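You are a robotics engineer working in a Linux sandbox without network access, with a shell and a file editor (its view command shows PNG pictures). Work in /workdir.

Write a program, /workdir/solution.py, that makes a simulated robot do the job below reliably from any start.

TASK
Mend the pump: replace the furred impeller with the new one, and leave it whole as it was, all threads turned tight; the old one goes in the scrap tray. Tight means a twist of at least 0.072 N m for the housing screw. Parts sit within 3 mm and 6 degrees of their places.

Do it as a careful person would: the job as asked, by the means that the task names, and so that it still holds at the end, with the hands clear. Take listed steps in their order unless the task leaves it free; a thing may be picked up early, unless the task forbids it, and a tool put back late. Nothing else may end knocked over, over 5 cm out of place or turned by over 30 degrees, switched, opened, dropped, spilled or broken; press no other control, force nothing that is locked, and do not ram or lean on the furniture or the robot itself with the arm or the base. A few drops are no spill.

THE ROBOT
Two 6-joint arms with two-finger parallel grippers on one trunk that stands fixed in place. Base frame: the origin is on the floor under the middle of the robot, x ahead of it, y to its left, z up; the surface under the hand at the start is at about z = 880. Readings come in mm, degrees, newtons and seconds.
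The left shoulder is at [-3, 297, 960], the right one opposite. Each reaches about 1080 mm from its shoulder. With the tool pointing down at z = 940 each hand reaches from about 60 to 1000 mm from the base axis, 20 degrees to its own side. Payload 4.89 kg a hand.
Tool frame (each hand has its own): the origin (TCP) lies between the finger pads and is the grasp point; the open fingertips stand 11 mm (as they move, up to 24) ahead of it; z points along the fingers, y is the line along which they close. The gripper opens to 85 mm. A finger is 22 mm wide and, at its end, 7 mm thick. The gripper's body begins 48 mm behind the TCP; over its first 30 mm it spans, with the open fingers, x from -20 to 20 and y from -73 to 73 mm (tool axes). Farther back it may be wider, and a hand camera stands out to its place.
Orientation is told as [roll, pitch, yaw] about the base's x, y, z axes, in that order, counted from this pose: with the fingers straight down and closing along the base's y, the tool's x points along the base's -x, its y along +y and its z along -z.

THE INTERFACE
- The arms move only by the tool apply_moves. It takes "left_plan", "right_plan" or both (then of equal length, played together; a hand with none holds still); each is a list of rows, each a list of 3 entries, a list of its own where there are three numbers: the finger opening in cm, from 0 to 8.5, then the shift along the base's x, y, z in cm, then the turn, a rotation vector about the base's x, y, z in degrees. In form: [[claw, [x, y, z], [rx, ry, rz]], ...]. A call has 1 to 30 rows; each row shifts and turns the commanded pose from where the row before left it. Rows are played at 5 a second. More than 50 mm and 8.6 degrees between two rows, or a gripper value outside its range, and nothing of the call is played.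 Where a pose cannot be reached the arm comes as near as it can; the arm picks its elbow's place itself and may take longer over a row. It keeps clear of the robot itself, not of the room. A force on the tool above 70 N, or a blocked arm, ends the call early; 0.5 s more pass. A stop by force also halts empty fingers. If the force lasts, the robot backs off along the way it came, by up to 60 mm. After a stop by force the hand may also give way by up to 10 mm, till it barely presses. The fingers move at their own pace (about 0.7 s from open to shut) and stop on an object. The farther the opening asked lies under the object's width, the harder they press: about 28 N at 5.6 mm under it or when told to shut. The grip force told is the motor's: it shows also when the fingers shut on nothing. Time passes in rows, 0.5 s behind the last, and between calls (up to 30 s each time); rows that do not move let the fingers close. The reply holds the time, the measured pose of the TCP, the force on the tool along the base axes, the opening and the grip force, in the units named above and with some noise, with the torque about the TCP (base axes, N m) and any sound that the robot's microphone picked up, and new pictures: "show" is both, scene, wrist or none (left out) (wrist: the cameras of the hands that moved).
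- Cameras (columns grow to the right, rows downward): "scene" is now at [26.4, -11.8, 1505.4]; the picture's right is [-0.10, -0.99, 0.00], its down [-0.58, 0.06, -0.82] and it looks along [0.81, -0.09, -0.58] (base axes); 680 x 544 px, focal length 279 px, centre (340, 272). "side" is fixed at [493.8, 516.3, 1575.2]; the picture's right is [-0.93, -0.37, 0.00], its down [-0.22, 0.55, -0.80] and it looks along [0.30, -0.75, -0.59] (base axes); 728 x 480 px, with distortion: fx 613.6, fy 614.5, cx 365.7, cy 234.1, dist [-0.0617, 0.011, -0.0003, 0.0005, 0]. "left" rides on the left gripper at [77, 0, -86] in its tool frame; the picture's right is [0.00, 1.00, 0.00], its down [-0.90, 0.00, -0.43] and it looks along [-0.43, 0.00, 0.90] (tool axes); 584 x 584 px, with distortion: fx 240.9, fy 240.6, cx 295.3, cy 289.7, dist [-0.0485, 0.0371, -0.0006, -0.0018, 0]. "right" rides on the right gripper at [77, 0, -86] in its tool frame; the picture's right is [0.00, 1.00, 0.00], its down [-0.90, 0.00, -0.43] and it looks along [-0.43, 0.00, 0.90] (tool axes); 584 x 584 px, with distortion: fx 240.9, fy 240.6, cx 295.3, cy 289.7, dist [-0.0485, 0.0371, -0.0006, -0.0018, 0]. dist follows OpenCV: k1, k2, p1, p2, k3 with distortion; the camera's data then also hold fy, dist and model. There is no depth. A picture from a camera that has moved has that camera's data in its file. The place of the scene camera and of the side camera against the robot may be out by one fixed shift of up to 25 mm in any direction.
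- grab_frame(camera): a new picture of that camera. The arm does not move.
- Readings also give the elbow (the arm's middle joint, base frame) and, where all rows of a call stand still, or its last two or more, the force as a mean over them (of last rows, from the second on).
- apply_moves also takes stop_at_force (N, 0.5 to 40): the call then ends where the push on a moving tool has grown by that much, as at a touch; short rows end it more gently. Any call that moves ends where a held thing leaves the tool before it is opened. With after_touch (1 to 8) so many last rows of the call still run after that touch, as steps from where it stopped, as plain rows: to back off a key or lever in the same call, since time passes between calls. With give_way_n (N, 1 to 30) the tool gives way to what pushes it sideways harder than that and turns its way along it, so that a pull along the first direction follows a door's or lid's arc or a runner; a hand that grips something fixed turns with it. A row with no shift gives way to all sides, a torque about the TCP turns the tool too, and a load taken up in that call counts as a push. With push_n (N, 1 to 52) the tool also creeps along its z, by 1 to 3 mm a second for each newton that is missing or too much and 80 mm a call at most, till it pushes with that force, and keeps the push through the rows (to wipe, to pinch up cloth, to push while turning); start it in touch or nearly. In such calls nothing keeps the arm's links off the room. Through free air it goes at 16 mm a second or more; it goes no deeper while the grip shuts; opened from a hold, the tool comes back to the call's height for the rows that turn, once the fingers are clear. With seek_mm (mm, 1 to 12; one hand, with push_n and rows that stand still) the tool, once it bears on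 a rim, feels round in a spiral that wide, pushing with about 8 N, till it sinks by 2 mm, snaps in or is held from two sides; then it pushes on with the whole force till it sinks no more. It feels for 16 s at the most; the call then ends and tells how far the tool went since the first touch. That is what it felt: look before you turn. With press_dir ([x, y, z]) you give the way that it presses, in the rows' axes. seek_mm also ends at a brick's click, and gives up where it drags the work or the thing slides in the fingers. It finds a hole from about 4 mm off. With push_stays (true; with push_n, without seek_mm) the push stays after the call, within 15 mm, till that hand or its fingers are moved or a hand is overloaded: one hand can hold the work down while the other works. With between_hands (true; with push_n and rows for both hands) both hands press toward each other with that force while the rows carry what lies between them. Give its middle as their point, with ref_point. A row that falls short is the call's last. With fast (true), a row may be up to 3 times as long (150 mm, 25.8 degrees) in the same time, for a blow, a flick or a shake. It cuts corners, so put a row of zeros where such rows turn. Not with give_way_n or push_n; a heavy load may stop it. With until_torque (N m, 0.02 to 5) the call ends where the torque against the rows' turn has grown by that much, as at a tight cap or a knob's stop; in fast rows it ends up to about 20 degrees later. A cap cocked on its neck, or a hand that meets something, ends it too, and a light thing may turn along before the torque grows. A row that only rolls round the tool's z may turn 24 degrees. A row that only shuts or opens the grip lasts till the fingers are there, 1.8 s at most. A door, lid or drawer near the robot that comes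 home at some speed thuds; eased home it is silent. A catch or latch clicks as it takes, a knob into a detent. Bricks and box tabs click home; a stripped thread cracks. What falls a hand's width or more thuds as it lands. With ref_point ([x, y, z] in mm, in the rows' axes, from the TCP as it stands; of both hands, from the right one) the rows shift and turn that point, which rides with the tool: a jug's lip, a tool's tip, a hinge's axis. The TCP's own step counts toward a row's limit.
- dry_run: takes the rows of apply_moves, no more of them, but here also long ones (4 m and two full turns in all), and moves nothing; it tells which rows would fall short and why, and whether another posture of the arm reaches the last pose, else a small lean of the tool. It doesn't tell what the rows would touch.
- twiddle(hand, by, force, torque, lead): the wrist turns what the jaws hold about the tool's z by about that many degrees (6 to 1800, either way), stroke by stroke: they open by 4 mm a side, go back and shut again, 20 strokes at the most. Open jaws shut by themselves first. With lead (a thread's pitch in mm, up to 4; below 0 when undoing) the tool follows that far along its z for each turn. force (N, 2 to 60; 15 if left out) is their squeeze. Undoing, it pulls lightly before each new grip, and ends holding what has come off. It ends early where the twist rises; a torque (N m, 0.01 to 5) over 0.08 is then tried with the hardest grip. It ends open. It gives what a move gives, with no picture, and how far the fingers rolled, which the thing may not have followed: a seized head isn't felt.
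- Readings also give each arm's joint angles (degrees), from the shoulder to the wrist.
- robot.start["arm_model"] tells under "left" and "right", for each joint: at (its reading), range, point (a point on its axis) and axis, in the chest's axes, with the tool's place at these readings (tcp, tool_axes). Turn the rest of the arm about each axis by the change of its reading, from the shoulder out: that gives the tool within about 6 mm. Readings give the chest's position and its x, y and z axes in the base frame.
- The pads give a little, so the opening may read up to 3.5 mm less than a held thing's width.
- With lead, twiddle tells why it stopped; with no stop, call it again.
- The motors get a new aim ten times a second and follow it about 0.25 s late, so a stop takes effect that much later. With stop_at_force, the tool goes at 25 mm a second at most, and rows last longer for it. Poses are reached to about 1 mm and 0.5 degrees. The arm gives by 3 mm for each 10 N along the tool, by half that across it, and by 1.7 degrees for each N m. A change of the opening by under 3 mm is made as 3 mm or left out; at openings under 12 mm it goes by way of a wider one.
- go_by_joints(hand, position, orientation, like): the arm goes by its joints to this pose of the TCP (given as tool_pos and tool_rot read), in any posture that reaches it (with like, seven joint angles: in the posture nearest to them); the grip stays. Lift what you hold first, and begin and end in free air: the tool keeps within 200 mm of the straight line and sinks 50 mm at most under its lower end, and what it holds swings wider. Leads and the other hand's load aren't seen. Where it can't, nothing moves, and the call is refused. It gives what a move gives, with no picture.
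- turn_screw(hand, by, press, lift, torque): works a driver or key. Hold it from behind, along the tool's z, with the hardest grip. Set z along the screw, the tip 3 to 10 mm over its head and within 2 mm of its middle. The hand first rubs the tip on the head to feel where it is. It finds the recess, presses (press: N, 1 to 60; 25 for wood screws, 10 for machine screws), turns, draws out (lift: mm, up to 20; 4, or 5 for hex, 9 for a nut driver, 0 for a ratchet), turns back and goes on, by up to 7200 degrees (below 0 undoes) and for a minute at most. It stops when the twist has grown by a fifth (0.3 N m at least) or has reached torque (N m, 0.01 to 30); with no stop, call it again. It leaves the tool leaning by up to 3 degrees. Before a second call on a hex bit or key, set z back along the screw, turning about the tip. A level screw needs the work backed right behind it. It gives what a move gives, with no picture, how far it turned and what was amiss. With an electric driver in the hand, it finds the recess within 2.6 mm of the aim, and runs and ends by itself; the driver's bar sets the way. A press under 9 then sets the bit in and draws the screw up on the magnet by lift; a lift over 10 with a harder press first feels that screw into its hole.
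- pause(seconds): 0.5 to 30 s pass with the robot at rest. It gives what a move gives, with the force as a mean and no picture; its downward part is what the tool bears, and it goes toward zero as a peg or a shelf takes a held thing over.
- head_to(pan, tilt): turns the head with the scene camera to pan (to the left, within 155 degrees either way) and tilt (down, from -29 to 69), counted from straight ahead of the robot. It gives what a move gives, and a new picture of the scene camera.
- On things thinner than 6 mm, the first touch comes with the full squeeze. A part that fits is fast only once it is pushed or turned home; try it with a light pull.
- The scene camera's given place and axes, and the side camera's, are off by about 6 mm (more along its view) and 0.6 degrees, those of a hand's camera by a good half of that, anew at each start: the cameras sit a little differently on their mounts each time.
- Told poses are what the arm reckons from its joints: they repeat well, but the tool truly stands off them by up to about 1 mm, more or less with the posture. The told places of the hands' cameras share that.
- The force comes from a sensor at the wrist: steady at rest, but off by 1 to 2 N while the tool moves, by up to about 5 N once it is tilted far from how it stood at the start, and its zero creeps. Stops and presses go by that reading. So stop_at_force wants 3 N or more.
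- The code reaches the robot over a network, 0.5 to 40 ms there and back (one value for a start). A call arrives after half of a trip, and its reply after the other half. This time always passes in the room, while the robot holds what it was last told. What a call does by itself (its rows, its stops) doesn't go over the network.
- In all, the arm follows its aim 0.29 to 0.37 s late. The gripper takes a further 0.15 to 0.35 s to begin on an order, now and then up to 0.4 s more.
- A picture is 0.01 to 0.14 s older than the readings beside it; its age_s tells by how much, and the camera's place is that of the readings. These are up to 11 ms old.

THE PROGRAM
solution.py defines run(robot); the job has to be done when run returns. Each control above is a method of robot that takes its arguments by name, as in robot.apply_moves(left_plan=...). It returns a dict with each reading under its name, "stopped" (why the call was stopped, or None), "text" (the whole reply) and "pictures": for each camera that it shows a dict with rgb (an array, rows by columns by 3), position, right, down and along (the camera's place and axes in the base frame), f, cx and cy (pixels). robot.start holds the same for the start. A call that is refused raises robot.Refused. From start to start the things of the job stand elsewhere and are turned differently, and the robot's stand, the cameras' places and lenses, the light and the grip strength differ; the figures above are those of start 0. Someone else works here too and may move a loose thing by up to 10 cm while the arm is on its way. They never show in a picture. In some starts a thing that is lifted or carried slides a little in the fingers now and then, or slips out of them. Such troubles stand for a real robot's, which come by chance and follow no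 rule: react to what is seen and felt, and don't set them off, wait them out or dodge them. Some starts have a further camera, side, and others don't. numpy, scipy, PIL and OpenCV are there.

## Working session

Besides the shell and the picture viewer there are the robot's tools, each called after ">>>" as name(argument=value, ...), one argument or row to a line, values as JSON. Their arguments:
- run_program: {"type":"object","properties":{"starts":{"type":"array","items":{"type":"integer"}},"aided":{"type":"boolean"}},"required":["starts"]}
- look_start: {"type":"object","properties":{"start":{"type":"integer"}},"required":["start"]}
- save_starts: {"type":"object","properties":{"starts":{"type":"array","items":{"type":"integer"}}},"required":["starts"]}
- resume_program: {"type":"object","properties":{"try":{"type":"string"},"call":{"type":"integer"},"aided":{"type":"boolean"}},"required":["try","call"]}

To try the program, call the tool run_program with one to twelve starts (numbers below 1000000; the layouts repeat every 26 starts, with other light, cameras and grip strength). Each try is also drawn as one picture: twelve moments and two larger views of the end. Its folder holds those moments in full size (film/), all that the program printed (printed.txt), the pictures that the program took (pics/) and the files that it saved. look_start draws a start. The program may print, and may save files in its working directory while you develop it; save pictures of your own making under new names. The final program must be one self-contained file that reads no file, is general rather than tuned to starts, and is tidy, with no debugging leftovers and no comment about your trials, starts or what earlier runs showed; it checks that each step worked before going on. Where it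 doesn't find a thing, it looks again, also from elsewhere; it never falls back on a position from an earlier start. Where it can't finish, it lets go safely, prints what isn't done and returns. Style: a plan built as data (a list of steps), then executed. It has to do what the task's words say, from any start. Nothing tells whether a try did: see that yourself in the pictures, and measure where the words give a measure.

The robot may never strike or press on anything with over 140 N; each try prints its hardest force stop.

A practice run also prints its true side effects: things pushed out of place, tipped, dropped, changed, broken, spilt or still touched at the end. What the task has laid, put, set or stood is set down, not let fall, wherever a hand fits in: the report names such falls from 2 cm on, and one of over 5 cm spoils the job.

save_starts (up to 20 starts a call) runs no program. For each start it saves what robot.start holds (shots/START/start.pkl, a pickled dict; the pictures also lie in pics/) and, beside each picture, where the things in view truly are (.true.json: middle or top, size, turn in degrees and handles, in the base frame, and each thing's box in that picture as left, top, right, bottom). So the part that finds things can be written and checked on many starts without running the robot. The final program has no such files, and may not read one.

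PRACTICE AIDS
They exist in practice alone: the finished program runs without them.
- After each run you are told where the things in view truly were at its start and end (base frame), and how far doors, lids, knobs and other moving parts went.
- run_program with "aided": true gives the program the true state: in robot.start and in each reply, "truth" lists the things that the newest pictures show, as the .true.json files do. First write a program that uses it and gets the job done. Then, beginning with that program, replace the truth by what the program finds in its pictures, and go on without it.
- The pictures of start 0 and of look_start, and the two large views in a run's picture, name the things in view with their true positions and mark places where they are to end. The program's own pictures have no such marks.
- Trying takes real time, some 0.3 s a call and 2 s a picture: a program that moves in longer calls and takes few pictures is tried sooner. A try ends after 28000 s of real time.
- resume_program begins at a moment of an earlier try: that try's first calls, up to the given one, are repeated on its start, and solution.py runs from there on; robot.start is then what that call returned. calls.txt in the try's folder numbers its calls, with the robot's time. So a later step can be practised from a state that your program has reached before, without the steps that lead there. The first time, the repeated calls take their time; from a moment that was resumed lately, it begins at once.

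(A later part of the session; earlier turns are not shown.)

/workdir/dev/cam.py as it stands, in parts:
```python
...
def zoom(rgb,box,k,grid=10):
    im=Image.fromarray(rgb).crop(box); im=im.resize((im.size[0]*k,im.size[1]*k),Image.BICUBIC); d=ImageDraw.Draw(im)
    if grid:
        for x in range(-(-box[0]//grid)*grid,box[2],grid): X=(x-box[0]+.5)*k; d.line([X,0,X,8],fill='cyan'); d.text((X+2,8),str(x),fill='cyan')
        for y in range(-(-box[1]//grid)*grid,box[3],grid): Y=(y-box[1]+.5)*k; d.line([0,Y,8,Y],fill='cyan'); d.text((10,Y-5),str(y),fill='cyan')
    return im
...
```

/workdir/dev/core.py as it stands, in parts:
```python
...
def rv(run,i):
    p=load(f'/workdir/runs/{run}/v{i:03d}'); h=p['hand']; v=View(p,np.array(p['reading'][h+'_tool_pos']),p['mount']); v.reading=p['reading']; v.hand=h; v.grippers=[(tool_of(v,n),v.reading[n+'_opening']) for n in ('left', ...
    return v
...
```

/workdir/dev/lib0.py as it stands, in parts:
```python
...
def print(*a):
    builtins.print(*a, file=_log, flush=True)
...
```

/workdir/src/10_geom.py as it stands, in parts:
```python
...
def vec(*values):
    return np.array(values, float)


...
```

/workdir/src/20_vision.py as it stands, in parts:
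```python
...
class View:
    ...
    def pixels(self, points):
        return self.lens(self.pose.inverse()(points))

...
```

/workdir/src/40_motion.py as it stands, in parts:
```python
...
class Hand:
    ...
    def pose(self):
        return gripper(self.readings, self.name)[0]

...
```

```bash
cd /workdir && cat src/30_shapes.py dev/e_stray.py dev/dbg.py
```

```text
# ---------------------------------------------------------------------------
# The things of the job. Each frame lies in the middle of the thing's underside
# (the board's: on its top, under the pump), with x away from the pump's outlet.
# ---------------------------------------------------------------------------

PIXEL_OFFSET = 0.5
TABLE_TOP = 880.0
BOARD_MIDDLE, BOARD_HALF, BOARD_THICK = vec(10, 0, 0), (85.0, 280.0), 10.0
PLATE_TOP = 66.0  # the motor's face, over the board
FLANGE_HALF, FLANGE_THICK = (50.0, 56.0), 5.0
BOWL_RADIUS, BOWL_TOP = 39.0, 58.7
INLET_RADIUS, INLET_BORE, INLET_TOP = 16.0, 11.8, 84.1
SCREWS = (vec(0, 48, 0), vec(0, -48, 0))
PINS = (vec(36, 44, 11.1), vec(36, -44, 11.1))
SHAFT_TOP = 21.5
TRAY_HALF, TRAY_FLOOR, TRAY_TOP = (60.0, 47.5), 4.0, 28.0

HOUSING = [(0, BOWL_RADIUS), (BOWL_TOP, BOWL_RADIUS), (BOWL_TOP + 0.1, INLET_RADIUS), (INLET_TOP, INLET_RADIUS)]
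STRAINER = [(0, 30), (33, 30), (33.1, 8), (50, 8)]
IMPELLER = [(0, 25), (12, 25), (12.1, 8), (27, 8)]
SCREW = [(0, 2), (12, 2), (12.1, 4.5), (16, 4.5)]
TRAY = [(0, TRAY_HALF[1]), (TRAY_TOP, TRAY_HALF[1])]
PUMP = [(0, 75), (PLATE_TOP + 5, 75), (PLATE_TOP + BOWL_TOP, 42), (PLATE_TOP + INLET_TOP, 18)]

# The driver's frame lies in its handle's end, with z toward the tip.
BUTT = [(0, 6), (1, 10), (3, 13.3), (6, 15.4), (16.3, 16.3)]
GRIP = [(16.3, 16.3), (54, 16.1), (66, 14.6), (77.5, 12.4)]
COLLAR = [(77.5, 12.4), (84, 12.1), (93, 13.2), (98, 12.4), (101, 9.4), (102, 5)]
SHAFT = [(102.1, 2.9), (189, 2.9)]
BIT = [(189, 2.8), (200, 2.7), (202.5, 2.0), (204.5, 0.8)]
DRIVER = BUTT + GRIP + COLLAR + SHAFT + BIT
TIP = vec(0, 0, 204.5)


def board_shape(eye):
    outline = rectangle(*BOARD_HALF, 0.0, WARM, gap=6.0)
    outline[:, :3] += BOARD_MIDDLE
    outline[faces_eye(outline, eye), 2] = -BOARD_THICK
    return unhidden(outline, eye, lambda points: within(PUMP, points))


def housing_shape(eye):
    flange = rectangle(*FLANGE_HALF, FLANGE_THICK, LIGHT)
    flange = flange[(flange[:, 0] > -49) | (np.abs(flange[:, 1]) > 18)]
    flange[faces_eye(flange, eye), 2] = 0.3
    samples = np.vstack([flange, circle(BOWL_TOP * Z, BOWL_RADIUS, count=72),
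                         flanks(eye, [(FLANGE_THICK + 3, BOWL_RADIUS), (BOWL_TOP - 2, BOWL_RADIUS)], gap=5.0)])
    return np.vstack([unhidden(samples, eye, lambda points: within(HOUSING, points)),
                      circle(INLET_TOP * Z, INLET_BORE, -LIGHT)])


def driver_shape(eye):
    samples = np.vstack([flanks(eye, BUTT, RED, 1.0), flanks(eye, GRIP, -LIGHT), flanks(eye, COLLAR, RED, 1.0),
                         flanks(eye, SHAFT, ANY, 4.0), flanks(eye, BIT, -LIGHT, 1.0),
                         arc(eye, *GRIP[0], Z, RED), arc(eye, *GRIP[-1], -Z, RED), arc(eye, *BIT[0], -Z, -LIGHT)])
    return unhidden(samples, eye, lambda points: within(DRIVER, points))


def bands_shape(eye):
    """The red edges of the handle, which show against any background."""
    return np.vstack([arc(eye, *GRIP[0], Z, RED), arc(eye, *GRIP[-1], -Z, RED), arc(eye, 97.5, 12.5, Z, RED),
                      flanks(eye, COLLAR[1:3], RED, 1.0)])


def handle_shape(eye):
    samples = driver_shape(eye)
    return samples[samples[:, 2] < SHAFT[0][0]]


def plate_shape(eye):
    outline = rectangle(*FLANGE_HALF, 0.0, BLUE)
    return np.vstack([outline[~faces_eye(outline, eye)]]
                     + [circle(screw, 2.8, -LIGHT, 12) for screw in SCREWS]
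                     + [circle(pin, 2.3, LIGHT, 12) for pin in PINS])


def bare_plate_shape(eye):
    return np.vstack([plate_shape(eye), circle(SHAFT_TOP * Z, 3.1, LIGHT, 36)])


def strainer_shape(eye):
    rim = circle(31 * Z, 29.7, BLUE)
    rim[faces_eye(rim, eye), 2] = 3.0
    samples = np.vstack([rim, circle(30.5 * Z, 26.4, -BLUE), spokes(8, 12, 25, 2.35, 32.6, BLUE),
                         flanks(eye, [(6, 29.7), (30, 29.7)], BLUE), flanks(eye, [(35, 8), (49, 8)], BLUE)])
    return unhidden(samples, eye, lambda points: within([(33, 8.5), (50, 8.5)], points))


def impeller_shape(eye, mix):
    samples = np.vstack([circle(3 * Z, 25.1, mix, 60), spokes(6, 11, 23.5, 1.3, 12, LIGHT)])
    return np.vstack([unhidden(samples, eye, lambda points: within([(0, 8.5), (27, 8.5)], points)),
                      circle(27 * Z, 8.1, LIGHT, 20), circle(27 * Z, 3.0, -LIGHT, 16)])


def screw_shape(eye):
    return np.vstack([flanks(eye, SCREW[:2], gap=1.0), flanks(eye, SCREW[2:], gap=0.8), arc(eye, *SCREW[0], -Z, ANY)[::4],
                      arc(eye, *SCREW[2], -Z, ANY)[::2], arc(eye, *SCREW[3], Z, ANY)[::2]])


def hole_shape(eye):
    return circle(FLANGE_THICK * Z, 2.8, -LIGHT, 24)


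def tray_shape(eye):
    rim = rectangle(*TRAY_HALF, TRAY_TOP, RED, gap=4.0, corner=10.0)
    rim[faces_eye(rim, eye), 2] = 10.0
    return rim


def fingers_shape(eye):
    """The outline of the wide open fingers' pads, in the tool's frame."""
    rows = []
    for s in (-1, 1):
        rows += [line((8.5, s * 44.5, 11), (8.5, s * 48, 11), X, -LIGHT, 0.4),
                 line((5.5, s * 42.75, 11), (-5, s * 42.75, 11), -s * Y, -LIGHT, 1.0),
                 line((-10.3, s * 42.5, 4), (-10.3, s * 42.5, -23), -X, -LIGHT, 2.0),
                 line((9, s * 50.65, 9), (9, s * 50.65, 3), s * Y, -LIGHT, 1.0)]
    return np.vstack(rows)


def blueness(view, points):
    """Over a half where the points are bluer than the picture as a whole, under it where they are redder."""
    red, _, blue = view.colours_of(points).mean(axis=0) / np.maximum(np.median(view.rgb[::4, ::4], axis=(0, 1)), 1)
    return blue / (red + blue)


def shows_cross(view, pose):
    """Whether a cross recess shows at the pose's origin: going round it, the brightness swings four times."""
    rings = np.array([circle(0 * Z, radius, count=32)[:, :3] for radius in (1.9, 2.5, 3.1)])
    for x, y in product(np.arange(-1.5, 1.6, 0.3), repeat=2):
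        round_it = np.log(view.colours(view.pixels(pose(rings + vec(x, y, 0)))).clip(0).mean(axis=(0, 2)) + 10)
        swings = np.abs(np.fft.rfft(round_it)) / len(round_it)
        if swings[4] > max(0.015, 1.2 * norm(swings[1:4])):
            return True
    return False


class Thing:
    """Something to look for, which looks the same when turned by its fold."""

    gap, spread = 4.0, vec(10, 10, 1, 0.2, 0.2, 10)
    slide, least_slide = vec(2, 1, 2, 0.3, 3, 2), 2.8  # how it may move in a grip, and what can be seen of that
    # Where to look for it in a grip, the likely places first (across, outward, swivel),
    # in how many pixels round them, and what share of its edges must show there.
    slips, reaches, seen_in_grip = [list(product([0], (0, 3, 6, 9), [0]))], (5, 4, 3, 2, 1.5), SEEN / 2
    lying, middle = np.eye(3), vec(0, 0, 15)

    def __init__(self, name, shape, profile, fold, juts=()):
        self.name, self.fold = name, fold
        self.shape = self.boldest = shape
        self.radius, self.height = max(radius for _, radius in profile), profile[-1][0]
        self.pose = None  # where it was last seen
        self.outline = np.vstack([circle(z * Z, radius) for z, radius in profile] + list(juts))[:, :3]

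    def turns(self):
        return yaws(7.5, self.fold / 2)

    def fit(self, views, guess, spread):
        """Its pose near a guess, and the share of its edges that were found."""
        pose, share = fit_pose(views, self.shape, guess, spread)
        log('      fit', self.name, pose.p, round(pose.yaw, 1), round(pose.tilt, 1), 'share', share, 'colour', float(self.has_its_colour(views[-1], pose)))  #D
        return pose, share * self.has_its_colour(views[-1], pose)

    def has_its_colour(self, view, pose):
        return True

    def shape_in_hand(self, view, pose):
        return view.past_grippers(self.shape, pose)

    def detect(self, view, place, span):
        """Its best fit in a picture, within the span round a place."""
        guesses = scan(view, self.shape, Pose(place, self.lying), self.turns(), span, self.gap)[:5]
        return max((self.fit([view], guess, self.spread) for guess in guesses), key=lambda found: found[1])

    def hull(self):
        """Points round it, in the base frame."""
        return self.pose(self.outline)

    def fall(self, pose):
        """Reckon where it is after it has slipped out of a hand at that pose."""
        self.pose = Pose((*(pose(self.middle) - self.lying @ self.middle)[:2], TABLE_TOP + 5), self.lying)


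class Part(Thing):
    """A part of the pump, which is gripped from above by its stem."""

    def __init__(self, name, shape, profile, fold, depth, **more):
        super().__init__(name, shape, profile, fold, **more)
        self.depth = depth  # how far it must rise to come free
        self.tips, self.width = profile[-2][0] + 2.5, 2 * profile[-1][1]  # of the fingers on its stem
        self.claw = self.width + 20


class Housing(Part):
    """Its two screws, once undone, stay loose in its flange and travel with it."""

    spread, seen_in_grip = vec(10, 10, 2, 3, 3, 10), 0.85 * SEEN

    def __init__(self):
        super().__init__("housing", housing_shape, HOUSING, 360, 57,
                         juts=[rectangle(*FLANGE_HALF, 14.0), line((-68, 0, 35), (-39, 0, 35), Z)])

    def detect(self, view, place, span):
        """After a fall it may stand tilted over an edge."""
        found = [super().detect(view, place, span)]
        if found[0][1] < 0.65:
            guesses = scan(view, self.shape, Pose(found[0][0].p), tilted(self.turns(), 6.5), 18, 3.0)
            found += [self.fit([view], guess, self.spread) for guess in guesses[:3]]
        return max(found, key=lambda each: each[1])


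class SmallPart(Part):
    """A light round part, which may lie tilted over an edge."""

    gap, spread = 2.5, vec(10, 10, 1, 10, 10, 10)

    def turns(self):
        return tilted(yaws(15, self.fold / 2), 19)


class Impeller(SmallPart):
    """The furred impeller is browner than the picture as a whole, the new one is not."""

    def __init__(self, name, mix, blues):
        super().__init__(name, lambda eye: impeller_shape(eye, mix), IMPELLER, 60, 27)
        self.blues = blues

    def has_its_colour(self, view, pose):
        return self.blues[0] <= blueness(view, pose(circle(self.height * Z, 5.5, count=12)[:, :3])) <= self.blues[1]


class Tray(Thing):
    def __init__(self):
        super().__init__("scrap tray", tray_shape, TRAY, 180, juts=[rectangle(*TRAY_HALF, TRAY_TOP)])

    def has_its_colour(self, view, pose):
        red, green, _ = view.colours_of(pose(rectangle(*np.subtract(TRAY_HALF, 8), TRAY_TOP)[:, :3])).T
        return np.mean(green < 0.6 * red) > 0.6


class Screw(Thing):
    """A screw that has jumped out of the housing and lies on its side. It is grey, unlike the wood."""

    spread, lying, middle, head = vec(3, 0, 3, 0, 10, 0), turn(X * 78), vec(0, 0, 9.5), vec(0, 0, 14)

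    def __init__(self):
        super().__init__("screw", screw_shape, SCREW, 360)

    def sightings(self, view, floor, span):
        """Poses of what may be screws within the span round a place on a floor, each with how well it fits."""
        for points in specks(view, floor + 4 * Z, span):
            middle = points.mean(axis=0)
            variances, axes = np.linalg.eigh(np.cov(points.T))
            _, width, length = np.sqrt(12 * np.abs(variances))
            if 13 < length < 23 and 7 < width < 13.5 and blueness(view, points) > 0.47:
                ways = [turn(Z * (heading(axes[:, 2]) + way)) @ self.lying for way in (90, -90)]
                yield max((fit_pose([view], self.shape, Pose(middle - way @ self.middle, way), self.spread, (3, 2, 1.5))
                           for way in ways), key=lambda found: found[1])


class Driver(Thing):
    """The screwdriver. After a fall it may lean on something, or stand in a screw."""

    spread, lying, middle = vec(10, 5, 10, 0.3, 10, 0), turn(X * 93.2), vec(0, 0, 80)
    slide, least_slide = vec(2, 1, 0, 0.5, 2, 0), 0.8
    slips = [[(0, 0, 0)], list(product(range(-20, 21, 4), (0, 6, 12), range(-20, 21, 4)))]
    reaches = (8, 6, 4, 3, 2, 1.5)
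    # By how much the tip points down, and how high the handle's end is over the table.
    attitudes = ((3, 22), (78, 283), (-17, 17), (86, 287), (68, 272), (25, 100), (0, 95), (-38, 17), (48, 170))

    def __init__(self):
        super().__init__("screwdriver", driver_shape, DRIVER, 360)
        self.boldest = handle_shape

    def shape_in_hand(self, view, pose):
        return bands_shape

    def detect(self, view, place, span):
        best, spread = (None, 0.0), self.spread
        for pitch, height in self.attitudes:
            start = Pose((*place[:2], TABLE_TOP + height), turn(X * (90 + pitch)))
            step = 9 / max(0.2, math.cos(math.radians(pitch)))
            for guess in scan(view, handle_shape, start, yaws(step, 180), span, 5.5)[:3]:
                guess = fit_pose([view], handle_shape, guess, spread, (8, 6, 4, 3))[0]
                best = max(best, self.fit([view], guess, spread), key=lambda found: found[1])
            if best[1] > 0.58:
                break
            spread = vec(10, 10, 10, 10, 10, 0)
        return best

    def fall(self, pose):
        super().fall(pose)
        if pose.tilt > 160:
            self.pose = pose
import traceback
def pull_out(job, side, spot, head):
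    hand = job.left if side > 0 else job.right
    job.return_driver(); job.park(job.other(hand))
    axes = leaning(job.pump.yaw + 90 * side, -78)
    outward = job.pump.R[:, 1] * side
    tool = Pose(job.pump(SCREWS[0] * side + Z * 12) - axes @ HEAD_IN_HAND, axes)
    hand.move(*job.way_over(hand, tool.shifted(25 * outward + 5 * Z)), claw=ROUND_HEAD)
    hand.settle(tool, pace=4)
    w = hand.shut(); log('PULL', w)
    hand.move(hand.aim.shifted(Z * 20), pace=3)
    hand.move(hand.aim.shifted(outward * 15), pace=5)
    p = job.board(vec(*spot, 0 if spot[0] > -75 else -10))
    axes = leaning(head + 180, 0)
    hand.move(*job.way_over(hand, Pose(p + Z * 25.5, axes)), pace=20)
    hand.release(ROUND_HEAD)
    hand.move(backed(hand.aim, 40), pace=SLOW)
    tr(job.robot.grab_frame(camera='scene'), 'housing screw')
    job.park(hand)
def cycle(job, side, spot, head):
    log('CYCLE', side, spot, head, 't', job.readings['t'])
    try:
        pull_out(job, side, spot, head)
        job.stand_screws()
        return True
    except Exception as e:
        log('EXC', traceback.format_exc()); attempt(job.robot, job.recover)
import builtins, pickle
np.set_printoptions(suppress=True, linewidth=200)
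_log = open('log.txt', 'w')
def log(*a):
    builtins.print(*[np.round(x, 2) if isinstance(x, (np.ndarray, float)) else x for x in a], file=_log, flush=True)
def st(h, tag=''):
    l = h.readings; n = h.name
    log(tag, 't', l['t'], n, l[n + '_tool_pos'], l[n + '_tool_rot'], 'F', l[n + '_wrist_force'], 'T', l[n + '_wrist_torque'], 'op', l[n + '_opening'], l[n + '_grip_force'], 'J', l[n + '_joint angles'][3], l[n + '_joint angles'][6], l.get('stopped') or '')
_n = [0]
def save(h, tag=None):
    _n[0] += 1
    d = dict(h.readings['pictures'][h.name]); d['reading'] = {k: v for k, v in h.readings.items() if k not in ('pictures', 'arm_model', 'text')}
    d['hand'] = h.name; d['mount'] = h.mount.copy()
    log('  pic', _n[0], h.name)
    pickle.dump(d, open(f'{tag or "v%03d" % _n[0]}.pkl', 'wb'))
def tr(o, *names):
    for t in o.get('truth') or []:
        if any(n in t['name'] for n in names): log('    T', t['name'], t.get('centre'), t.get('yaw'), t.get('tilt'), t.get('foot_top_z'))
def truth(o, name): return [x for x in o['truth'] if x['name'] == name]
def extra(o):
    keys = ('left_', 'right_', 'chest', 'head', 't:')
    log('    X', ' | '.join(l for l in o['text'].split('\n') if not l.startswith(keys)))
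def dump(job, tag='state'):
    things = {id(v): k for k, v in job.__dict__.items() if isinstance(v, Thing)}
    def enc(v):
        if isinstance(v, Hand): return ('attr', v.name)
        if isinstance(v, Thing): return ('attr', things[id(v)])
        if isinstance(v, Pose): return ('pose', v.p.tolist(), v.R.tolist())
        if isinstance(v, np.ndarray): return ('arr', v.tolist())
        if isinstance(v, dict): return ('dict', {k: enc(x) for k, x in v.items()})
        if isinstance(v, list): return ('list', [enc(x) for x in v])
        if isinstance(v, np.floating): return ('raw', float(v))
        return ('raw', v)
    d = {k: enc(v) for k, v in job.__dict__.items() if k not in ('robot', 'readings', 'left', 'right', 'overview') and not isinstance(v, Thing)}
    d['_things'] = {k: enc(getattr(job, k).pose) for k in things.values()}
    d['_hands'] = {h.name: {k: enc(v) for k, v in h.__dict__.items() if k not in ('robot', 'readings', 'arm', 'name')} for h in (job.left, job.right)}
    d['_start'] = {k: job.readings[k] for k in ('arm_model', 'chest position', 'chest axes')}
    d['_t'] = job.readings['t']
    open(tag + '.txt', 'w').write(repr(d))
def restore(robot, d):
    class R: pass
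    r = R(); r.start = dict(d['_start']); r.start.update({k: v for k, v in robot.pause(seconds=0.5).items() if k not in d['_start']})
    job = Job(r); job.robot = job.left.robot = job.right.robot = robot
    def dec(v):
        if v[0] == 'attr': return getattr(job, v[1])
        if v[0] == 'pose': return Pose(v[1], np.array(v[2]))
        if v[0] == 'arr': return np.array(v[1])
        if v[0] == 'dict': return {k: dec(x) for k, x in v[1].items()}
        if v[0] == 'list': return [dec(x) for x in v[1]]
        return v[1]
    for k, v in d.items():
        if k[0] != '_': setattr(job, k, dec(v))
    for k, v in d['_things'].items(): getattr(job, k).pose = dec(v)
    for n, attrs in d['_hands'].items():
        for k, v in attrs.items(): setattr(getattr(job, n), k, dec(v))
    return job
```

```bash
cd /workdir && cat src/60_screws.py
```

```text
# ---------------------------------------------------------------------------
# The screwdriver and the screws
# ---------------------------------------------------------------------------

# Where along the driver it is gripped. From behind, the handle's end rests on the gripper's palm.
ON_COLLAR, ON_GRIP, FROM_BEHIND = 86.0, 42.0, 49.3
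WIDTHS = {ON_COLLAR: 27.0, ON_GRIP: 31.5, FROM_BEHIND: 29.0}
ROUND_HANDLE = 46.0  # the opening that passes round the handle
LEFT_ROLL = -60.0  # of the left hand's grip against the right one's, when the driver passes between them
OVER_SCREW, FREE_SCREW, TIGHT_SCREW = 21.0, 12.0, 6.8  # heights of the tip over the motor's face
ROUND_BOWL = ((0, 72, 0), (50, 62, 8), (74, 20, 12))  # the tip's way from one side to the back: x, y, lean
STROKE, PRESS, LIFT = 280.0, 3.3, 6.3
THREAD_STROKES, MOST_STROKES = 9, 24  # a stroke takes a screw three quarters round
TIGHT = 0.14  # N m


def driver_grip(driver, along, like, depth=6.0):
    """The tool's pose on the driver, near the axes like: from behind, or across it with the camera toward the tip."""
    if along == FROM_BEHIND:
        return Pose(driver(Z * along), swing(like[:, 2], driver.R[:, 2]) @ like)
    return backed(Pose(driver(Z * along), swing(like[:, 0], driver.R[:, 2]) @ like), depth)


def across(direction, like):
    """Tool axes with x along the direction, and z as near to like as that leaves it."""
    y = unit(np.cross(like, direction))
    return np.array([direction, y, np.cross(direction, y)]).T


class Screwing(Bench):
    def __init__(self, robot):
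        super().__init__(robot)
        self.along = None  # where the driver is gripped now
        self.grip_in_doubt = False
        self.driver_home = None
        self.screw = self.recess = None  # the screw in work, and the height of the recess in its head
        self.strokes_to_go = dict.fromkeys((1, -1), THREAD_STROKES)  # till the screw on each side is out

    @property
    def holder(self):
        return next((hand for hand in (self.left, self.right) if hand.load is self.driver), None)

    def nearer_hand(self, point):
        return self.right if point[1] < 60 else self.left

    def grip_for_pick(self, hand):
        """Where along it and at what pose the hand can grip the loose driver; None if it cannot."""
        driver, along = self.driver.pose, ON_GRIP if hand is self.main else ON_COLLAR
        obstacles, axis = self.obstacles(self.driver), driver.R[:, 2]
        best = across(axis, -Z if axis[2] > -0.7 else turn(Z * hand.arm.bearing(driver.p)) @ X)
        for margin, roll in product(MARGINS, sorted(range(-60, 61, 15), key=abs)):
            tool = driver_grip(driver, along, turn(axis * roll) @ best, 12.5)
            if tool.R[2, 2] < 0.15 and fits_in(tool, WIDTHS[along], ROUND_HANDLE, obstacles, margin) \
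                    and hand.arm.reaches(tool, tool.shifted(Z * 20), backed(tool, 30)):
                return along, tool
        return None

    def pick_driver(self):
        hand = self.nearer_hand(self.driver.pose(self.driver.middle))
        self.park(self.other(hand))
        far = self.locate(self.driver, hand)
        if not self.grip_for_pick(hand):
            self.park(hand)
            hand = self.other(hand)
        if not self.grip_for_pick(hand):
            raise Trouble("no hand can get at the screwdriver")
        along, tool = self.grip_for_pick(hand)
        near = hand.look(*self.way_over(hand, hand.arm.drawn_in(backed(tool, 80))), claw=ROUND_HANDLE)
        self.confirm(self.driver, [far, near])
        tr(self.readings, 'screwdriver')  #D
        self.driver_home = self.driver_home or self.driver.pose
        tool = driver_grip(self.driver.pose, along, tool.R, 12.5)
        hand.settle(backed(tool, 40))
        if hand.feel(tool.p - hand.aim.p, 8) and norm(hand.pose.p - tool.p) > 6:
            raise Trouble("the fingers met something on their way to the screwdriver")
        hand.grip(WIDTHS[along])
        hand.take_up(self.driver, self.driver.pose)
        self.along = along
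        hand.move(hand.aim.shifted(Z * 20), pace=SLOW)
        rise = self.pump.p[2] + INLET_TOP + 40 - min(hand.aim(hand.held(end))[2] for end in (0 * TIP, TIP))
        hand.move(hand.arm.drawn_in(hand.aim.shifted(Z * rise)), pace=CARRY)

    def carry_driver(self, goal):
        """Take the held driver to a pose of the hand, over the pump if that is in the way."""
        hand = self.holder
        poses, over = (hand.aim, goal), []
        sides = [(pose.p - self.pump.p)[1] for pose in poses]
        if max(sides) > -55 and min(sides) < 55:
            for pose in poses:
                rise = self.pump.p[2] + INLET_TOP + 40 - min(pose(hand.held(end))[2] for end in (0 * TIP, TIP))
                over += [hand.arm.drawn_in(pose.shifted(Z * rise))] if rise > 2 else []
        hand.move(*over, goal, pace=CARRY)

    def measure_driver(self):
        """See how the driver sits in the hand: held across, with both hands' cameras."""
        hand = self.holder
        if self.along == FROM_BEHIND:
            return hand.follow_load(hand.look())
        views = [hand.look(), self.other(hand).look()]
        best, most = None, 0.6 * SEEN
        for slip in sorted(product(range(-16, 17, 8), [0], range(-25, 26, 5)), key=norm):
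            pose, share = fit_pose(views, driver_shape, hand.pose @ slid(hand.held, *slip), vec(4, 4, 4, 3, 3, 0),
                                   self.driver.reaches)
            if share > most + 0.05:
                best, most = pose, share
            if most > SEEN - norm(slip) / 150:
                break
        if not best:
            raise Trouble("the screwdriver is not to be made out in the hand")
        before = hand.held  #D
        hand.held = hand.pose.inverse() @ best
        log('held', hand.name, hand.held.p, hand.held(TIP), 'moved', hand.held(TIP) - before(TIP), most)  #D

    def show_driver(self, along):
        """Hold the driver out to the other hand, low over the board; gives that hand's pose to grip it there."""
        giver, taker, side = self.holder, self.other(self.holder), self.helper.side
        if FROM_BEHIND in (along, self.along):
            axes = {self.helper: pointing(unit(vec(0, -side, -1)), -90 * side),
                    self.main: pointing(unit(vec(0, side, -1)), 0)}
            place = self.pump.p + vec(-20, 135 * side, 78)
        else:
            axes = {hand: turn(X * -60 * hand.side) @ DOWN for hand in (giver, taker)}
            place = self.pump.p + vec(-20, 135 * side, 130)
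        if self.along == FROM_BEHIND:
            self.round_bowl(side)
        giving = Pose(place - axes[giver] @ giver.held(Z * ON_COLLAR), axes[giver])
        if angle_between(giver.aim.R[:, 2], giving.R[:, 2]) > 10 or norm(giver.aim.p - giving.p) > 30:
            self.park(taker)
        self.carry_driver(giving)
        waiting = backed(driver_grip(giving @ giver.held, along, axes[taker]), 105 if along == FROM_BEHIND else 75)
        if along == FROM_BEHIND:
            waiting = waiting.turned(turn(waiting.R[:, 1] * -30), place)
        taker.move(backed(waiting, 75), waiting, claw=54, rest=1)
        self.measure_driver()
        return driver_grip(giver.pose @ giver.held, along, axes[taker])

    def grip_flats(self, hand, closing):
        """Set the palm on the handle's end and grip its two flats; where the opening is too wide, try other rolls.
        Unrolled, the fingers would close along the heading closing in the driver's frame."""
        giver = self.holder
        if not hand.feel(hand.aim.R[:, 2] * 11, 3.5, 2.0):
            raise Trouble("the palm has not met the screwdriver")
        start, driver = hand.aim, giver.pose @ giver.held
        for miss in (0, 30, -30, 60, -60, 90):
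            if miss:
                hand.release(54)
                roll = wrap(90 + miss - closing, 180) - wrap(90 - closing, 180)
                hand.move(start.turned(turn(driver.R[:, 2] * roll), driver.p), rest=1)
            if abs(hand.shut() - WIDTHS[FROM_BEHIND]) < 2.2:
                giver.held = giver.held.nudged(vec(0, 0, 0, 0, 0, miss))
                return
        raise Trouble(f"the {hand.name} hand has not got hold")

    def hand_over(self, along, roll=0.0):
        """The other hand takes the driver. A hand behind it rolls, so that it grips the handle's two flats
        and so that the driver comes back to the board the same way up."""
        giver, taker = self.holder, self.other(self.holder)
        goal = self.show_driver(along)
        driver = giver.pose @ giver.held
        closing = heading(driver.R.T @ goal.R[:, 1])
        if along == FROM_BEHIND:
            goal = backed(goal.turned(turn(driver.R[:, 2] * wrap(90 - closing, 180)), driver.p), 5)
        elif self.along == FROM_BEHIND:
            giver.move(giver.aim.turned(turn(driver.R[:, 2] * wrap(closing - roll, 180)), driver.p), rest=1)
        log('closing', closing)  #D
        taker.settle(backed(goal, 60))
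        if taker.feel(goal.p - taker.aim.p, 8, SLOW):
            raise Trouble("the hand met something on its way to the screwdriver")
        if along == FROM_BEHIND:
            self.grip_flats(taker, closing)
        else:
            taker.grip(WIDTHS[along])
        driver, retreat = giver.pose @ giver.held, 105 if self.along == FROM_BEHIND else 75
        giver.release(54)
        taker.take_up(self.driver, driver)
        log('taken', taker.held.p, taker.held(TIP))  #D
        if along == FROM_BEHIND:
            taker.held.p[2] = -FROM_BEHIND
        self.along, self.grip_in_doubt = along, False
        giver.move(backed(giver.aim, retreat), pace=15)
        giver.move(backed(giver.aim, 70))

    def ready_driver(self):
        """Get the driver into the main hand, from behind."""
        if not self.holder:
            self.pick_driver()
        if self.holder is self.main and (self.along != FROM_BEHIND or self.grip_in_doubt):
            self.hand_over(ON_COLLAR)
        if self.holder is self.helper:
            self.hand_over(FROM_BEHIND)
        self.park(self.helper)

    def driver_is_home(self):
        return not self.holder and all(norm((self.driver.pose(end) - self.driver_home(end))[:2]) < 25
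                                       for end in (0 * TIP, TIP))

    def stow_driver(self):
        """Free the main hand: the driver waits in the left hand, low over the table, or goes back to its place."""
        if self.holder and self.along == FROM_BEHIND:
            self.hand_over(ON_COLLAR)
        if self.holder is self.helper is self.left:
            self.carry_driver(Pose(self.board(vec(-10, 500, 90)), pointing(-Z, -90)))
        else:
            self.return_driver()
            self.park(self.helper)

    def return_driver(self):
        if self.driver_is_home():
            return
        if not self.holder:
            self.pick_driver()
        if self.along == FROM_BEHIND:
            self.hand_over(ON_COLLAR, LEFT_ROLL if self.helper is self.left else 0.0)
        if self.holder is self.left:
            self.hand_over(ON_GRIP if self.along == ON_COLLAR else ON_COLLAR)
        hand, home = self.right, self.driver_home
        self.park(self.left)
        roll = heading(home.R.T @ -Z) - heading(hand.held.R[2])
        down = home.nudged(vec(0, 0, 0, 0, 0, roll)) @ hand.held.inverse()
        log('roll', roll)  #D
        self.carry_driver(hand.arm.drawn_in(down.shifted(vec(0, -20, 90))))
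        hand.move(down.shifted(Z * 20), pace=15)
        if not hand.feel(-Z * 32, 4, 2.5):
            raise Trouble("the screwdriver has not met the board")
        self.driver.pose = home
        hand.release(ROUND_HANDLE)
        hand.move(backed(hand.aim, 45), pace=SLOW)
        self.locate(self.driver, hand)
        if not self.driver_is_home():
            raise Trouble("the screwdriver has not stayed in its place")

    def driver_at(self, point, least_lean=0.0):
        """The main hand's pose that has the tip at a point of the pump's frame, as upright as the arm reaches."""
        hand, tip = self.main, self.pump(point)
        for lean in np.arange(least_lean, least_lean + 14, 0.25):
            axes = pointing(leaning(hand.arm.bearing(tip), lean)[:, 2], 0)
            pose = Pose(tip - axes @ hand.held(TIP), axes)
            if hand.arm.reaches(pose):
                return pose
        raise Trouble("the screw is out of reach")

    def round_bowl(self, side):
        """Bring the driver to that side of the pump, going round the back, away from the table's edge."""
        if self.tip()[1] * side < 0:
            way = [(x, -y * side, lean) for x, y, lean in ROUND_BOWL]
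            way += [(x, y * side, lean) for x, y, lean in ROUND_BOWL[::-1]]
            self.main.move(*(self.driver_at(vec(x, y, OVER_SCREW + 10), lean) for x, y, lean in way), pace=20)

    def tip(self):
        """The driver's tip in the pump's frame."""
        return self.pump.inverse()(self.main.pose(self.main.held(TIP)))

    def at_tip(self, steps, **options):
        return self.main.about(self.main.held(TIP), steps, **options)

    def tip_to(self, height):
        """Rows that take the aim for the tip to that height."""
        rise = self.pump.p[2] + height - self.main.aim(self.main.held(TIP))[2]
        return [(Z * rise / 2, np.zeros(3))] * 2 + [STILL]

    def rolls(self, angle, most=23.5):
        """Rows that roll the driver. Round a tip that is off the tool's axis they must be shorter."""
        most = min(most, math.degrees(1.8 / max(1.0, norm(self.main.held(TIP)[:2]))))
        count = math.ceil(abs(angle) / max(most, 8.0))
        return [(np.zeros(3), self.main.aim.R[:, 2] * angle / max(1, count))] * count

    def centre_tip(self, rows):
        """Play the rows, see how the driver sits and where the pump has shifted, and centre the tip over the screw."""
        hand = self.main
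        self.at_tip(rows + [STILL] * 2, show="wrist")
        view = hand.view()
        hand.follow_load(view)
        pump, share = fit_pose([view], housing_shape, self.pump, vec(1, 1, 0, 0, 0, 0.5))
        log('      pump', pump.p - self.pump.p, pump.yaw, share, 'tip', self.main.held(TIP))  #D
        if share > SEEN:
            self.housing.pose = self.pump = pump
        if abs(hand.held(Z * (FROM_BEHIND + PADS))[0]) > 6.5:
            raise Slid("the screwdriver has slid too far in the grip")
        for _ in range(3):
            miss = self.pump.R @ (self.screw - self.tip()) * FLAT
            if norm(miss) < 0.6:
                break
            self.at_tip([(miss, np.zeros(3))] + [STILL] * 2)

    def press_tip(self):
        """Press the tip into the screw, feeling for it first if its height is not known."""
        if not self.recess:
            if not self.main.feel(-Z * (self.tip()[2] - 3), 3.5, pace=2.0) or self.tip()[2] < FLANGE_THICK + 1:
                raise Trouble("the screwdriver's tip has not met the screw")
            log('contact', self.tip())  #D
            self.recess = self.tip()[2] - 1.2
        self.at_tip(self.tip_to(self.recess - PRESS))

    def straighten(self):
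        """Turn a driver that has slid askew back between the pads, by moving the hand while the screw holds the tip."""
        hand = self.main
        self.press_tip()
        off = hand.held(TIP)[0]
        slack = hand.aim.R[:, 0] * math.copysign(2.0, off)
        hand.play([((hand.aim.R[:, 0] * off + slack) / 3, np.zeros(3))] * 3 + [STILL, (-slack, np.zeros(3))])
        st(hand, 'straightened')  #D
        hand.held = slid(hand.held, 0, 0, -math.degrees(off / (hand.held(TIP)[2] - PADS)))

    def wind_back(self, way):
        """Lift the tip, roll back to where a stroke begins, and stand the driver straight over the screw."""
        hand = self.main
        lift = self.tip_to(self.recess + LIFT) if self.recess else self.tip_to(OVER_SCREW)
        self.centre_tip(lift + self.rolls(hand.side * hand.wrist - way * STROKE / 2))
        for _ in range(3):
            if abs(hand.held(TIP)[0]) < 3.5:
                return
            self.straighten()
            self.centre_tip(self.tip_to(self.recess + LIFT))
        raise Trouble("the screwdriver does not sit straight in the hand")

    def stroke(self, rows, **options):
        """Press the tip into the screw and roll; tells whether a torque has ended the stroke.
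        The recess's height is forgotten if the tip is not in it."""
        hand = self.main
        zero = hand.force[2]
        self.press_tip()
        stopped = self.at_tip(rows, **options)
        log('  stroke', self.readings['t'], self.tip() - self.screw, hand.force, hand.twist, hand.opening)  #D
        off = self.tip() - self.screw
        seated = norm(off[:2]) < 3 and off[2] > FLANGE_THICK and (stopped or hand.force[2] - zero > 2.5)
        self.recess = self.tip()[2] if seated else None
        return bool(stopped)

    @contextmanager
    def at_screw(self, side):
        """Bring the driver over the screw on that side, and lift it off afterwards."""
        hand = self.main
        self.ready_driver()
        self.screw, self.recess = SCREWS[0] * side, None
        self.round_bowl(side)
        beside = vec(0, ROUND_BOWL[0][1] * side, OVER_SCREW + 10)
        try:
            hand.move(self.driver_at(beside), self.driver_at(self.screw + Z * OVER_SCREW), pace=20)
            self.centre_tip([])
            yield
        finally:
            if hand.load:
                clear = [(self.pump.R @ vec(-5, 6 * side, 0), np.zeros(3))] * 2
                self.at_tip(self.tip_to(OVER_SCREW) + clear + self.rolls(hand.yaw_of(hand.aim)) + [STILL])
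                hand.aim = hand.pose
                hand.move(self.driver_at(beside), pace=20)
            tr(self.robot.grab_frame(camera='scene'), 'housing screw')  #D

    def undo(self, side):
        """Turn a screw out of its thread; it stays standing in the housing's flange."""
        with self.at_screw(side):
            for _ in range(MOST_STROKES):
                self.wind_back(-1)
                if not self.stroke(self.rolls(-STROKE), until_torque=0.3) and self.recess:
                    self.strokes_to_go[side] -= 1
                    if self.strokes_to_go[side] <= 0 and self.recess > FREE_SCREW - 1.5:
                        return
            raise Trouble("the screw does not come up")

    def is_tight(self, zero):
        """Turn on in small steps and feel whether the screw resists enough."""
        self.press_tip()
        for _ in range(10):
            self.at_tip(self.rolls(4) + [STILL] * 3)
            log('   twist', self.main.twist - zero, self.tip(), self.main.force, self.main.opening)  #D
            if self.main.twist - zero > TIGHT:
                return True
        return False

    def tighten(self, side):
        with self.at_screw(side):
            for _ in range(MOST_STROKES):
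                self.wind_back(1)
                zero = self.main.twist
                far = self.recess and self.recess > TIGHT_SCREW + 1.5
                stopped = self.stroke(self.rolls(STROKE, 23.5 if far else 10), until_torque=0.07)
                if stopped and self.recess and self.is_tight(zero):
                    if self.tip()[2] > TIGHT_SCREW + 2:
                        raise Trouble("the screw jams before it is home")
                    return
            raise Trouble("the screw does not come tight")
```

```bash
cd /workdir && ls runs | tail -5 && cat runs/045_start200/log.txt | cut -c1-220 | head -150; cat dev/t68.py dev/core.py
```

```text
044_start308
044_start309
044_start310
044_start311
045_start200
  pic 1 left
      in hand screwdriver jump 1.18 [-1.18  0.    0.  ] [ 0.21 -0.    0.01] 0.0 pad 0.95 0.53
closing 179.7
grip t 319.6 right [774.9, -109.1, 1036.5] [0.6, -44.6, 89.9] F [-2.2, -2.3, -3.1] T [0.61, 0.12, 0.02] op 27.1 22.0 J 70.5 -89.8 
taken [-86.31   0.     4.37] [118.19   0.     5.43]
roll 0.61
   STOP right 332.3 stopped in row 8 (right hand): the force on the tool changed by as much as was asked; the commanded pose now lies on the row's line, as far along as t
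  pic 2 right
      fit screwdriver [851.76 -44.08 906.15] 1.4 92.8 share 0.77 colour 1.0
  pic 3 left
  pic 4 left
SCREWS amiss [] empty []
    T housing screw [795.0, -18.0, 962.0] 127.0 0 [954.0, 970.0]
CYCLE 1 (-130, 60) 30 t 349.2
grip t 359.9 left [794.7, 93.9, 977.5] [-0.8, 77.9, 88.9] F [-3.3, 3.1, 5.7] T [-0.19, -0.11, 0.45] op 8.8 21.8 J 76.6 72.2 
PULL 8.8
    T housing screw [795.0, -18.0, 962.0] 127.0 0 [954.0, 970.0]
  pic 5 left
  pic 6 left
SCREWS amiss [1] empty [1]
    T housing screw [655.0, 82.0, 883.0] -71.0 78 [876.0, 891.0]
    T housing screw [795.0, -18.0, 962.0] 127.0 0 [954.0, 970.0]
  pic 7 left
      speck 0 [-129.35   62.21    5.07] 42.05 0.6
      speck -10.0 [-130.93   58.6    -5.14] 56.94 0.76
      speck -10.0 [75.39  4.82 -5.32] 133.22 0.62
  pic 8 left
      speck 0 [-129.15   63.17    4.92] 38.69 0.52
      speck 0 [-114.41   36.78    4.95] 46.58 0.2
      speck -10.0 [-133.17   57.41   -5.2 ] 40.06 0.53
      speck -10.0 [-121.59   28.93   -5.17] -150.05 0.13
grip t 407.1 left [665.6, 89.4, 904.8] [0.2, -0.3, -139.8] F [-0.6, -1.4, 0.0] T [0.2, -0.09, -0.01] op 9.2 22.0 J 84.3 -122.5 
  pic 9 left
      pump [ 0.74 -0.78  0.14] 0.65
    T housing screw [796.0, 92.0, 982.0] 133.0 10 [973.0, 991.0]
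    T housing screw [795.0, -18.0, 962.0] 127.0 0 [954.0, 970.0]
    T cross screwdriver [854.0, -146.0, 905.0] -90.0 22 [884.0, 926.0]
      tip [795.22  91.44 975.9 ]
      ease 0 [-0.12  0.03  7.55] [ 0.3 -0.2  3. ] [ 0.    0.01 -0.05]
      ease 1 [-0.42  0.23  7.55] [-0.2  0.   0.3] [0.05 0.   0.02]
      ease 1 [-0.42  0.23  7.45] [-0.6  0.3  3. ] [-0.02 -0.01  0.03]
      ease 2 [-0.42 -1.07  7.95] [0.6 0.1 0.3] [ 0.06  0.03 -0.08]
      ease 2 [-0.42 -1.07  7.75] [ 0.3 -0.3  3. ] [ 0.03  0.01 -0.03]
      ease 3 [1.68 2.13 7.95] [ 0.3 -0.1  0.6] [ 0.05  0.02 -0.05]
      ease 3 [1.78 1.53 7.65] [0.7 1.2 3. ] [ 0.02  0.01 -0.03]
      ease 4 [-1.32  0.33  7.75] [ 0.   0.  -0.2] [-0.02  0.   -0.01]
      ease 4 [-1.12  0.43  6.55] [-0.6 -0.4  0.5] [ 0.1  -0.03  0.08]
      ease 4 [-1.22  0.43  5.75] [-0.5 -0.4  0.9] [ 0.14 -0.04  0.07]
      ease 4 [-1.22  0.43  5.75] [-0.5 -0.2  0.9] [ 0.14 -0.04  0.06]
      ease 4 [-1.32  0.63  4.85] [-0.1 -0.2  1.1] [0.16 0.   0.01]
      ease 4 [-1.22 -0.57  3.65] [-0.2 -0.5  0.2] [0.04 0.01 0.03]
      ease 4 [-1.22 -0.57  3.65] [-0.3 -0.3  0.2] [0.03 0.01 0.04]
      ease 4 [-1.12  0.43  2.65] [-0.8 -0.5  0. ] [ 0.01 -0.01  0.11]
      ease 4 [-1.12  0.53  2.45] [-0.9 -0.7  2.9] [ 0.01 -0.03  0.14]
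      ease 5 [ 2.08 -0.57  7.65] [-0.1  0.1  1.6] [-0.06  0.    0.  ]
      ease 5 [ 2.08 -0.57  7.65] [0.3 0.  1.7] [-0.04  0.02 -0.06]
      ease 6 [-0.42  2.43  7.65] [-0.5  1.   0.4] [ 0.01 -0.01  0.07]
      ease 6 [-0.42  2.53  7.55] [-0.7  0.6  3.2] [0.   0.   0.07]
      ease 7 [-1.42 -2.07  7.85] [ 0.4 -1.3 -0.5] [-0.02  0.02 -0.05]
      ease 7 [-1.42 -2.07  7.65] [ 0.5 -1.2  2.6] [-0.01  0.02 -0.06]
      ease 8 [1.58 1.13 7.65] [0.3 0.5 0.3] [ 0.04  0.01 -0.05]
      ease 8 [1.58 1.23 7.55] [0.1 0.2 2.7] [-0.03  0.01 -0.04]
      ease 9 [-2.12  1.23  7.55] [0.  0.3 0. ] [0.01 0.   0.02]
      ease 9 [-2.12  1.33  7.45] [-0.2  0.   2.9] [0.   0.   0.01]
      ease 10 [ 0.98 -2.27  7.75] [ 0.3 -0.1  0.1] [ 0.03  0.01 -0.03]
      ease 10 [ 0.98 -2.27  7.65] [-0.2 -0.3  2.7] [-0.04  0.01 -0.01]
      ease 11 [-0.12  2.13  7.75] [-0.5  0.2  1.6] [-0.05  0.01  0.03]
      ease 11 [-0.12  2.13  7.75] [-0.4  0.   1.4] [-0.07  0.01  0.  ]
      ease 11 [-0.12  2.13  7.65] [-1.1  0.1  3.9] [-0.03  0.01  0.04]
EXC Traceback (most recent call last):
  File "solution.py", line 2023, in cycle
    job.stand_screws()
    ~~~~~~~~~~~~~~~~^^
  File "solution.py", line 1843, in stand_screws
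    if not (empty and self.fetch_screw(empty[0])):
                      ~~~~~~~~~~~~~~~~^^^^^^^^^^
  File "solution.py", line 1824, in fetch_screw
    self.insert_screw(hand)
    ~~~~~~~~~~~~~~~~~^^^^^^
  File "solution.py", line 1805, in insert_screw
    hand.ease_down(goal, FLANGE_THICK + 3, 1.5, 0.8)
    ~~~~~~~~~~~~~~^^^^^^^^^^^^^^^^^^^^^^^^^^^^^^^^^^
  File "solution.py", line 898, in ease_down
    raise Trouble(f"the {self.load.name} does not go down on its seat")
<run_path>.Trouble: the screw does not go down on its seat

import sys; sys.path.insert(0,'/workdir/dev')
from core import *
run=sys.argv[1]
ims=[rv(run,int(i)).rgb for i in sys.argv[2:]]
ims=[np.array(zoom(im,(142,100,442,400),2,0)) for im in ims]
while len(ims)%3: ims.append(ims[0]*0)
cv2.imwrite('/tmp/a.png',np.vstack([np.hstack(ims[k:k+3]) for k in range(0,len(ims),3)])[...,::-1])
import glob, pickle, os
from PIL import Image, ImageDraw
for _f in sorted(glob.glob('/workdir/src/*.py')): exec(compile(open(_f).read(), _f, 'exec'))
from cam import zoom, mont
def load(p): return pickle.load(open(p if p.endswith('.pkl') else p+'.pkl','rb'))
def overlay(view, items, k=3, box=None, reach=1.5):
    """items: (shape, pose)"""
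    allp=[]; data=[]
    for shape,pose in items:
        seen=view.pose.inverse()@pose; s=view.past_grippers(shape,pose)(seen.inverse().p)
        px,n=in_picture(view,seen,s); g,_,f=find_edges(view,seen,s,reach); data.append((px,g,f)); allp.append(px[view.inside(px)])
    if box is None:
        a=np.vstack(allp); lo=np.maximum(a.min(0)-12,0).astype(int); hi=np.minimum(a.max(0)+12,view.rgb.shape[1::-1]).astype(int); box=(*lo,*hi)
    if k>20: k=max(1,int(k/max(box[2]-box[0],box[3]-box[1])))
    im=np.array(zoom(view.rgb,box,k,0))
    for px,g,f in data:
        for a,b,c in zip(px,g,f):
            q=np.int32((a-box[:2]+.5)*k*16)
            cv2.circle(im,tuple(q),20,(0,255,0) if c and norm(a-b)<.8 else (255,0,255),-1,cv2.LINE_AA,4)
    return im
def hv(path,h,mount=np.zeros(6)):
    p=load(path); return View(p,np.array(p['reading'][h+'_tool_pos']),mount)
def sv(s,h,mount=np.zeros(6)):
    d=load(f'/workdir/shots/{s}/start'); return View(d['pictures'][h],np.array(d[h+'_tool_pos']) if h in('left','right') else None,mount)
def rv(run,i):
    p=load(f'/workdir/runs/{run}/v{i:03d}'); h=p['hand']; v=View(p,np.array(p['reading'][h+'_tool_pos']),p['mount']); v.reading=p['reading']; v.hand=h; v.grippers=[(tool_of(v,n),v.reading[n+'_opening']) for n in ('left','right')]
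    return v
def tool_of(v,h):
    r=v.reading; return Pose(r[h+'_tool_pos'],Rotation.from_euler('xyz',r[h+'_tool_rot'],degrees=True).as_matrix()@DOWN)
np.set_printoptions(suppress=True,linewidth=200)
def log(*a): print(*[np.round(x, 2) if isinstance(x, (np.ndarray, float)) else x for x in a])
```

```bash
cd /workdir && cat > dev/t70.py <<'EOF'
import sys; sys.path.insert(0,'/workdir/dev')
from core import *
ims=[]
for i in (7,8):
    v=rv('045_start200',i)
    c=v.pixels(vec(655,82,884))
    print(i, v.pose.p, c)
    b=(int(c[0])-35,int(c[1])-35,int(c[0])+35,int(c[1])+35)
    ims.append(np.array(zoom(v.rgb,b,8,0)))
v=rv('045_start200',9)
ims.append(cv2.resize(v.rgb,(560,560)))
cv2.imwrite('/tmp/a.png',np.hstack(ims)[...,::-1])
EOF
python3 dev/t70.py
```

```text
7 [ 727.17017876  176.05478834 1158.43706551] [179.13888014 132.89068836]
8 [ 710.86223833  156.59823426 1016.11839209] [283.63703067 329.14999044]
```

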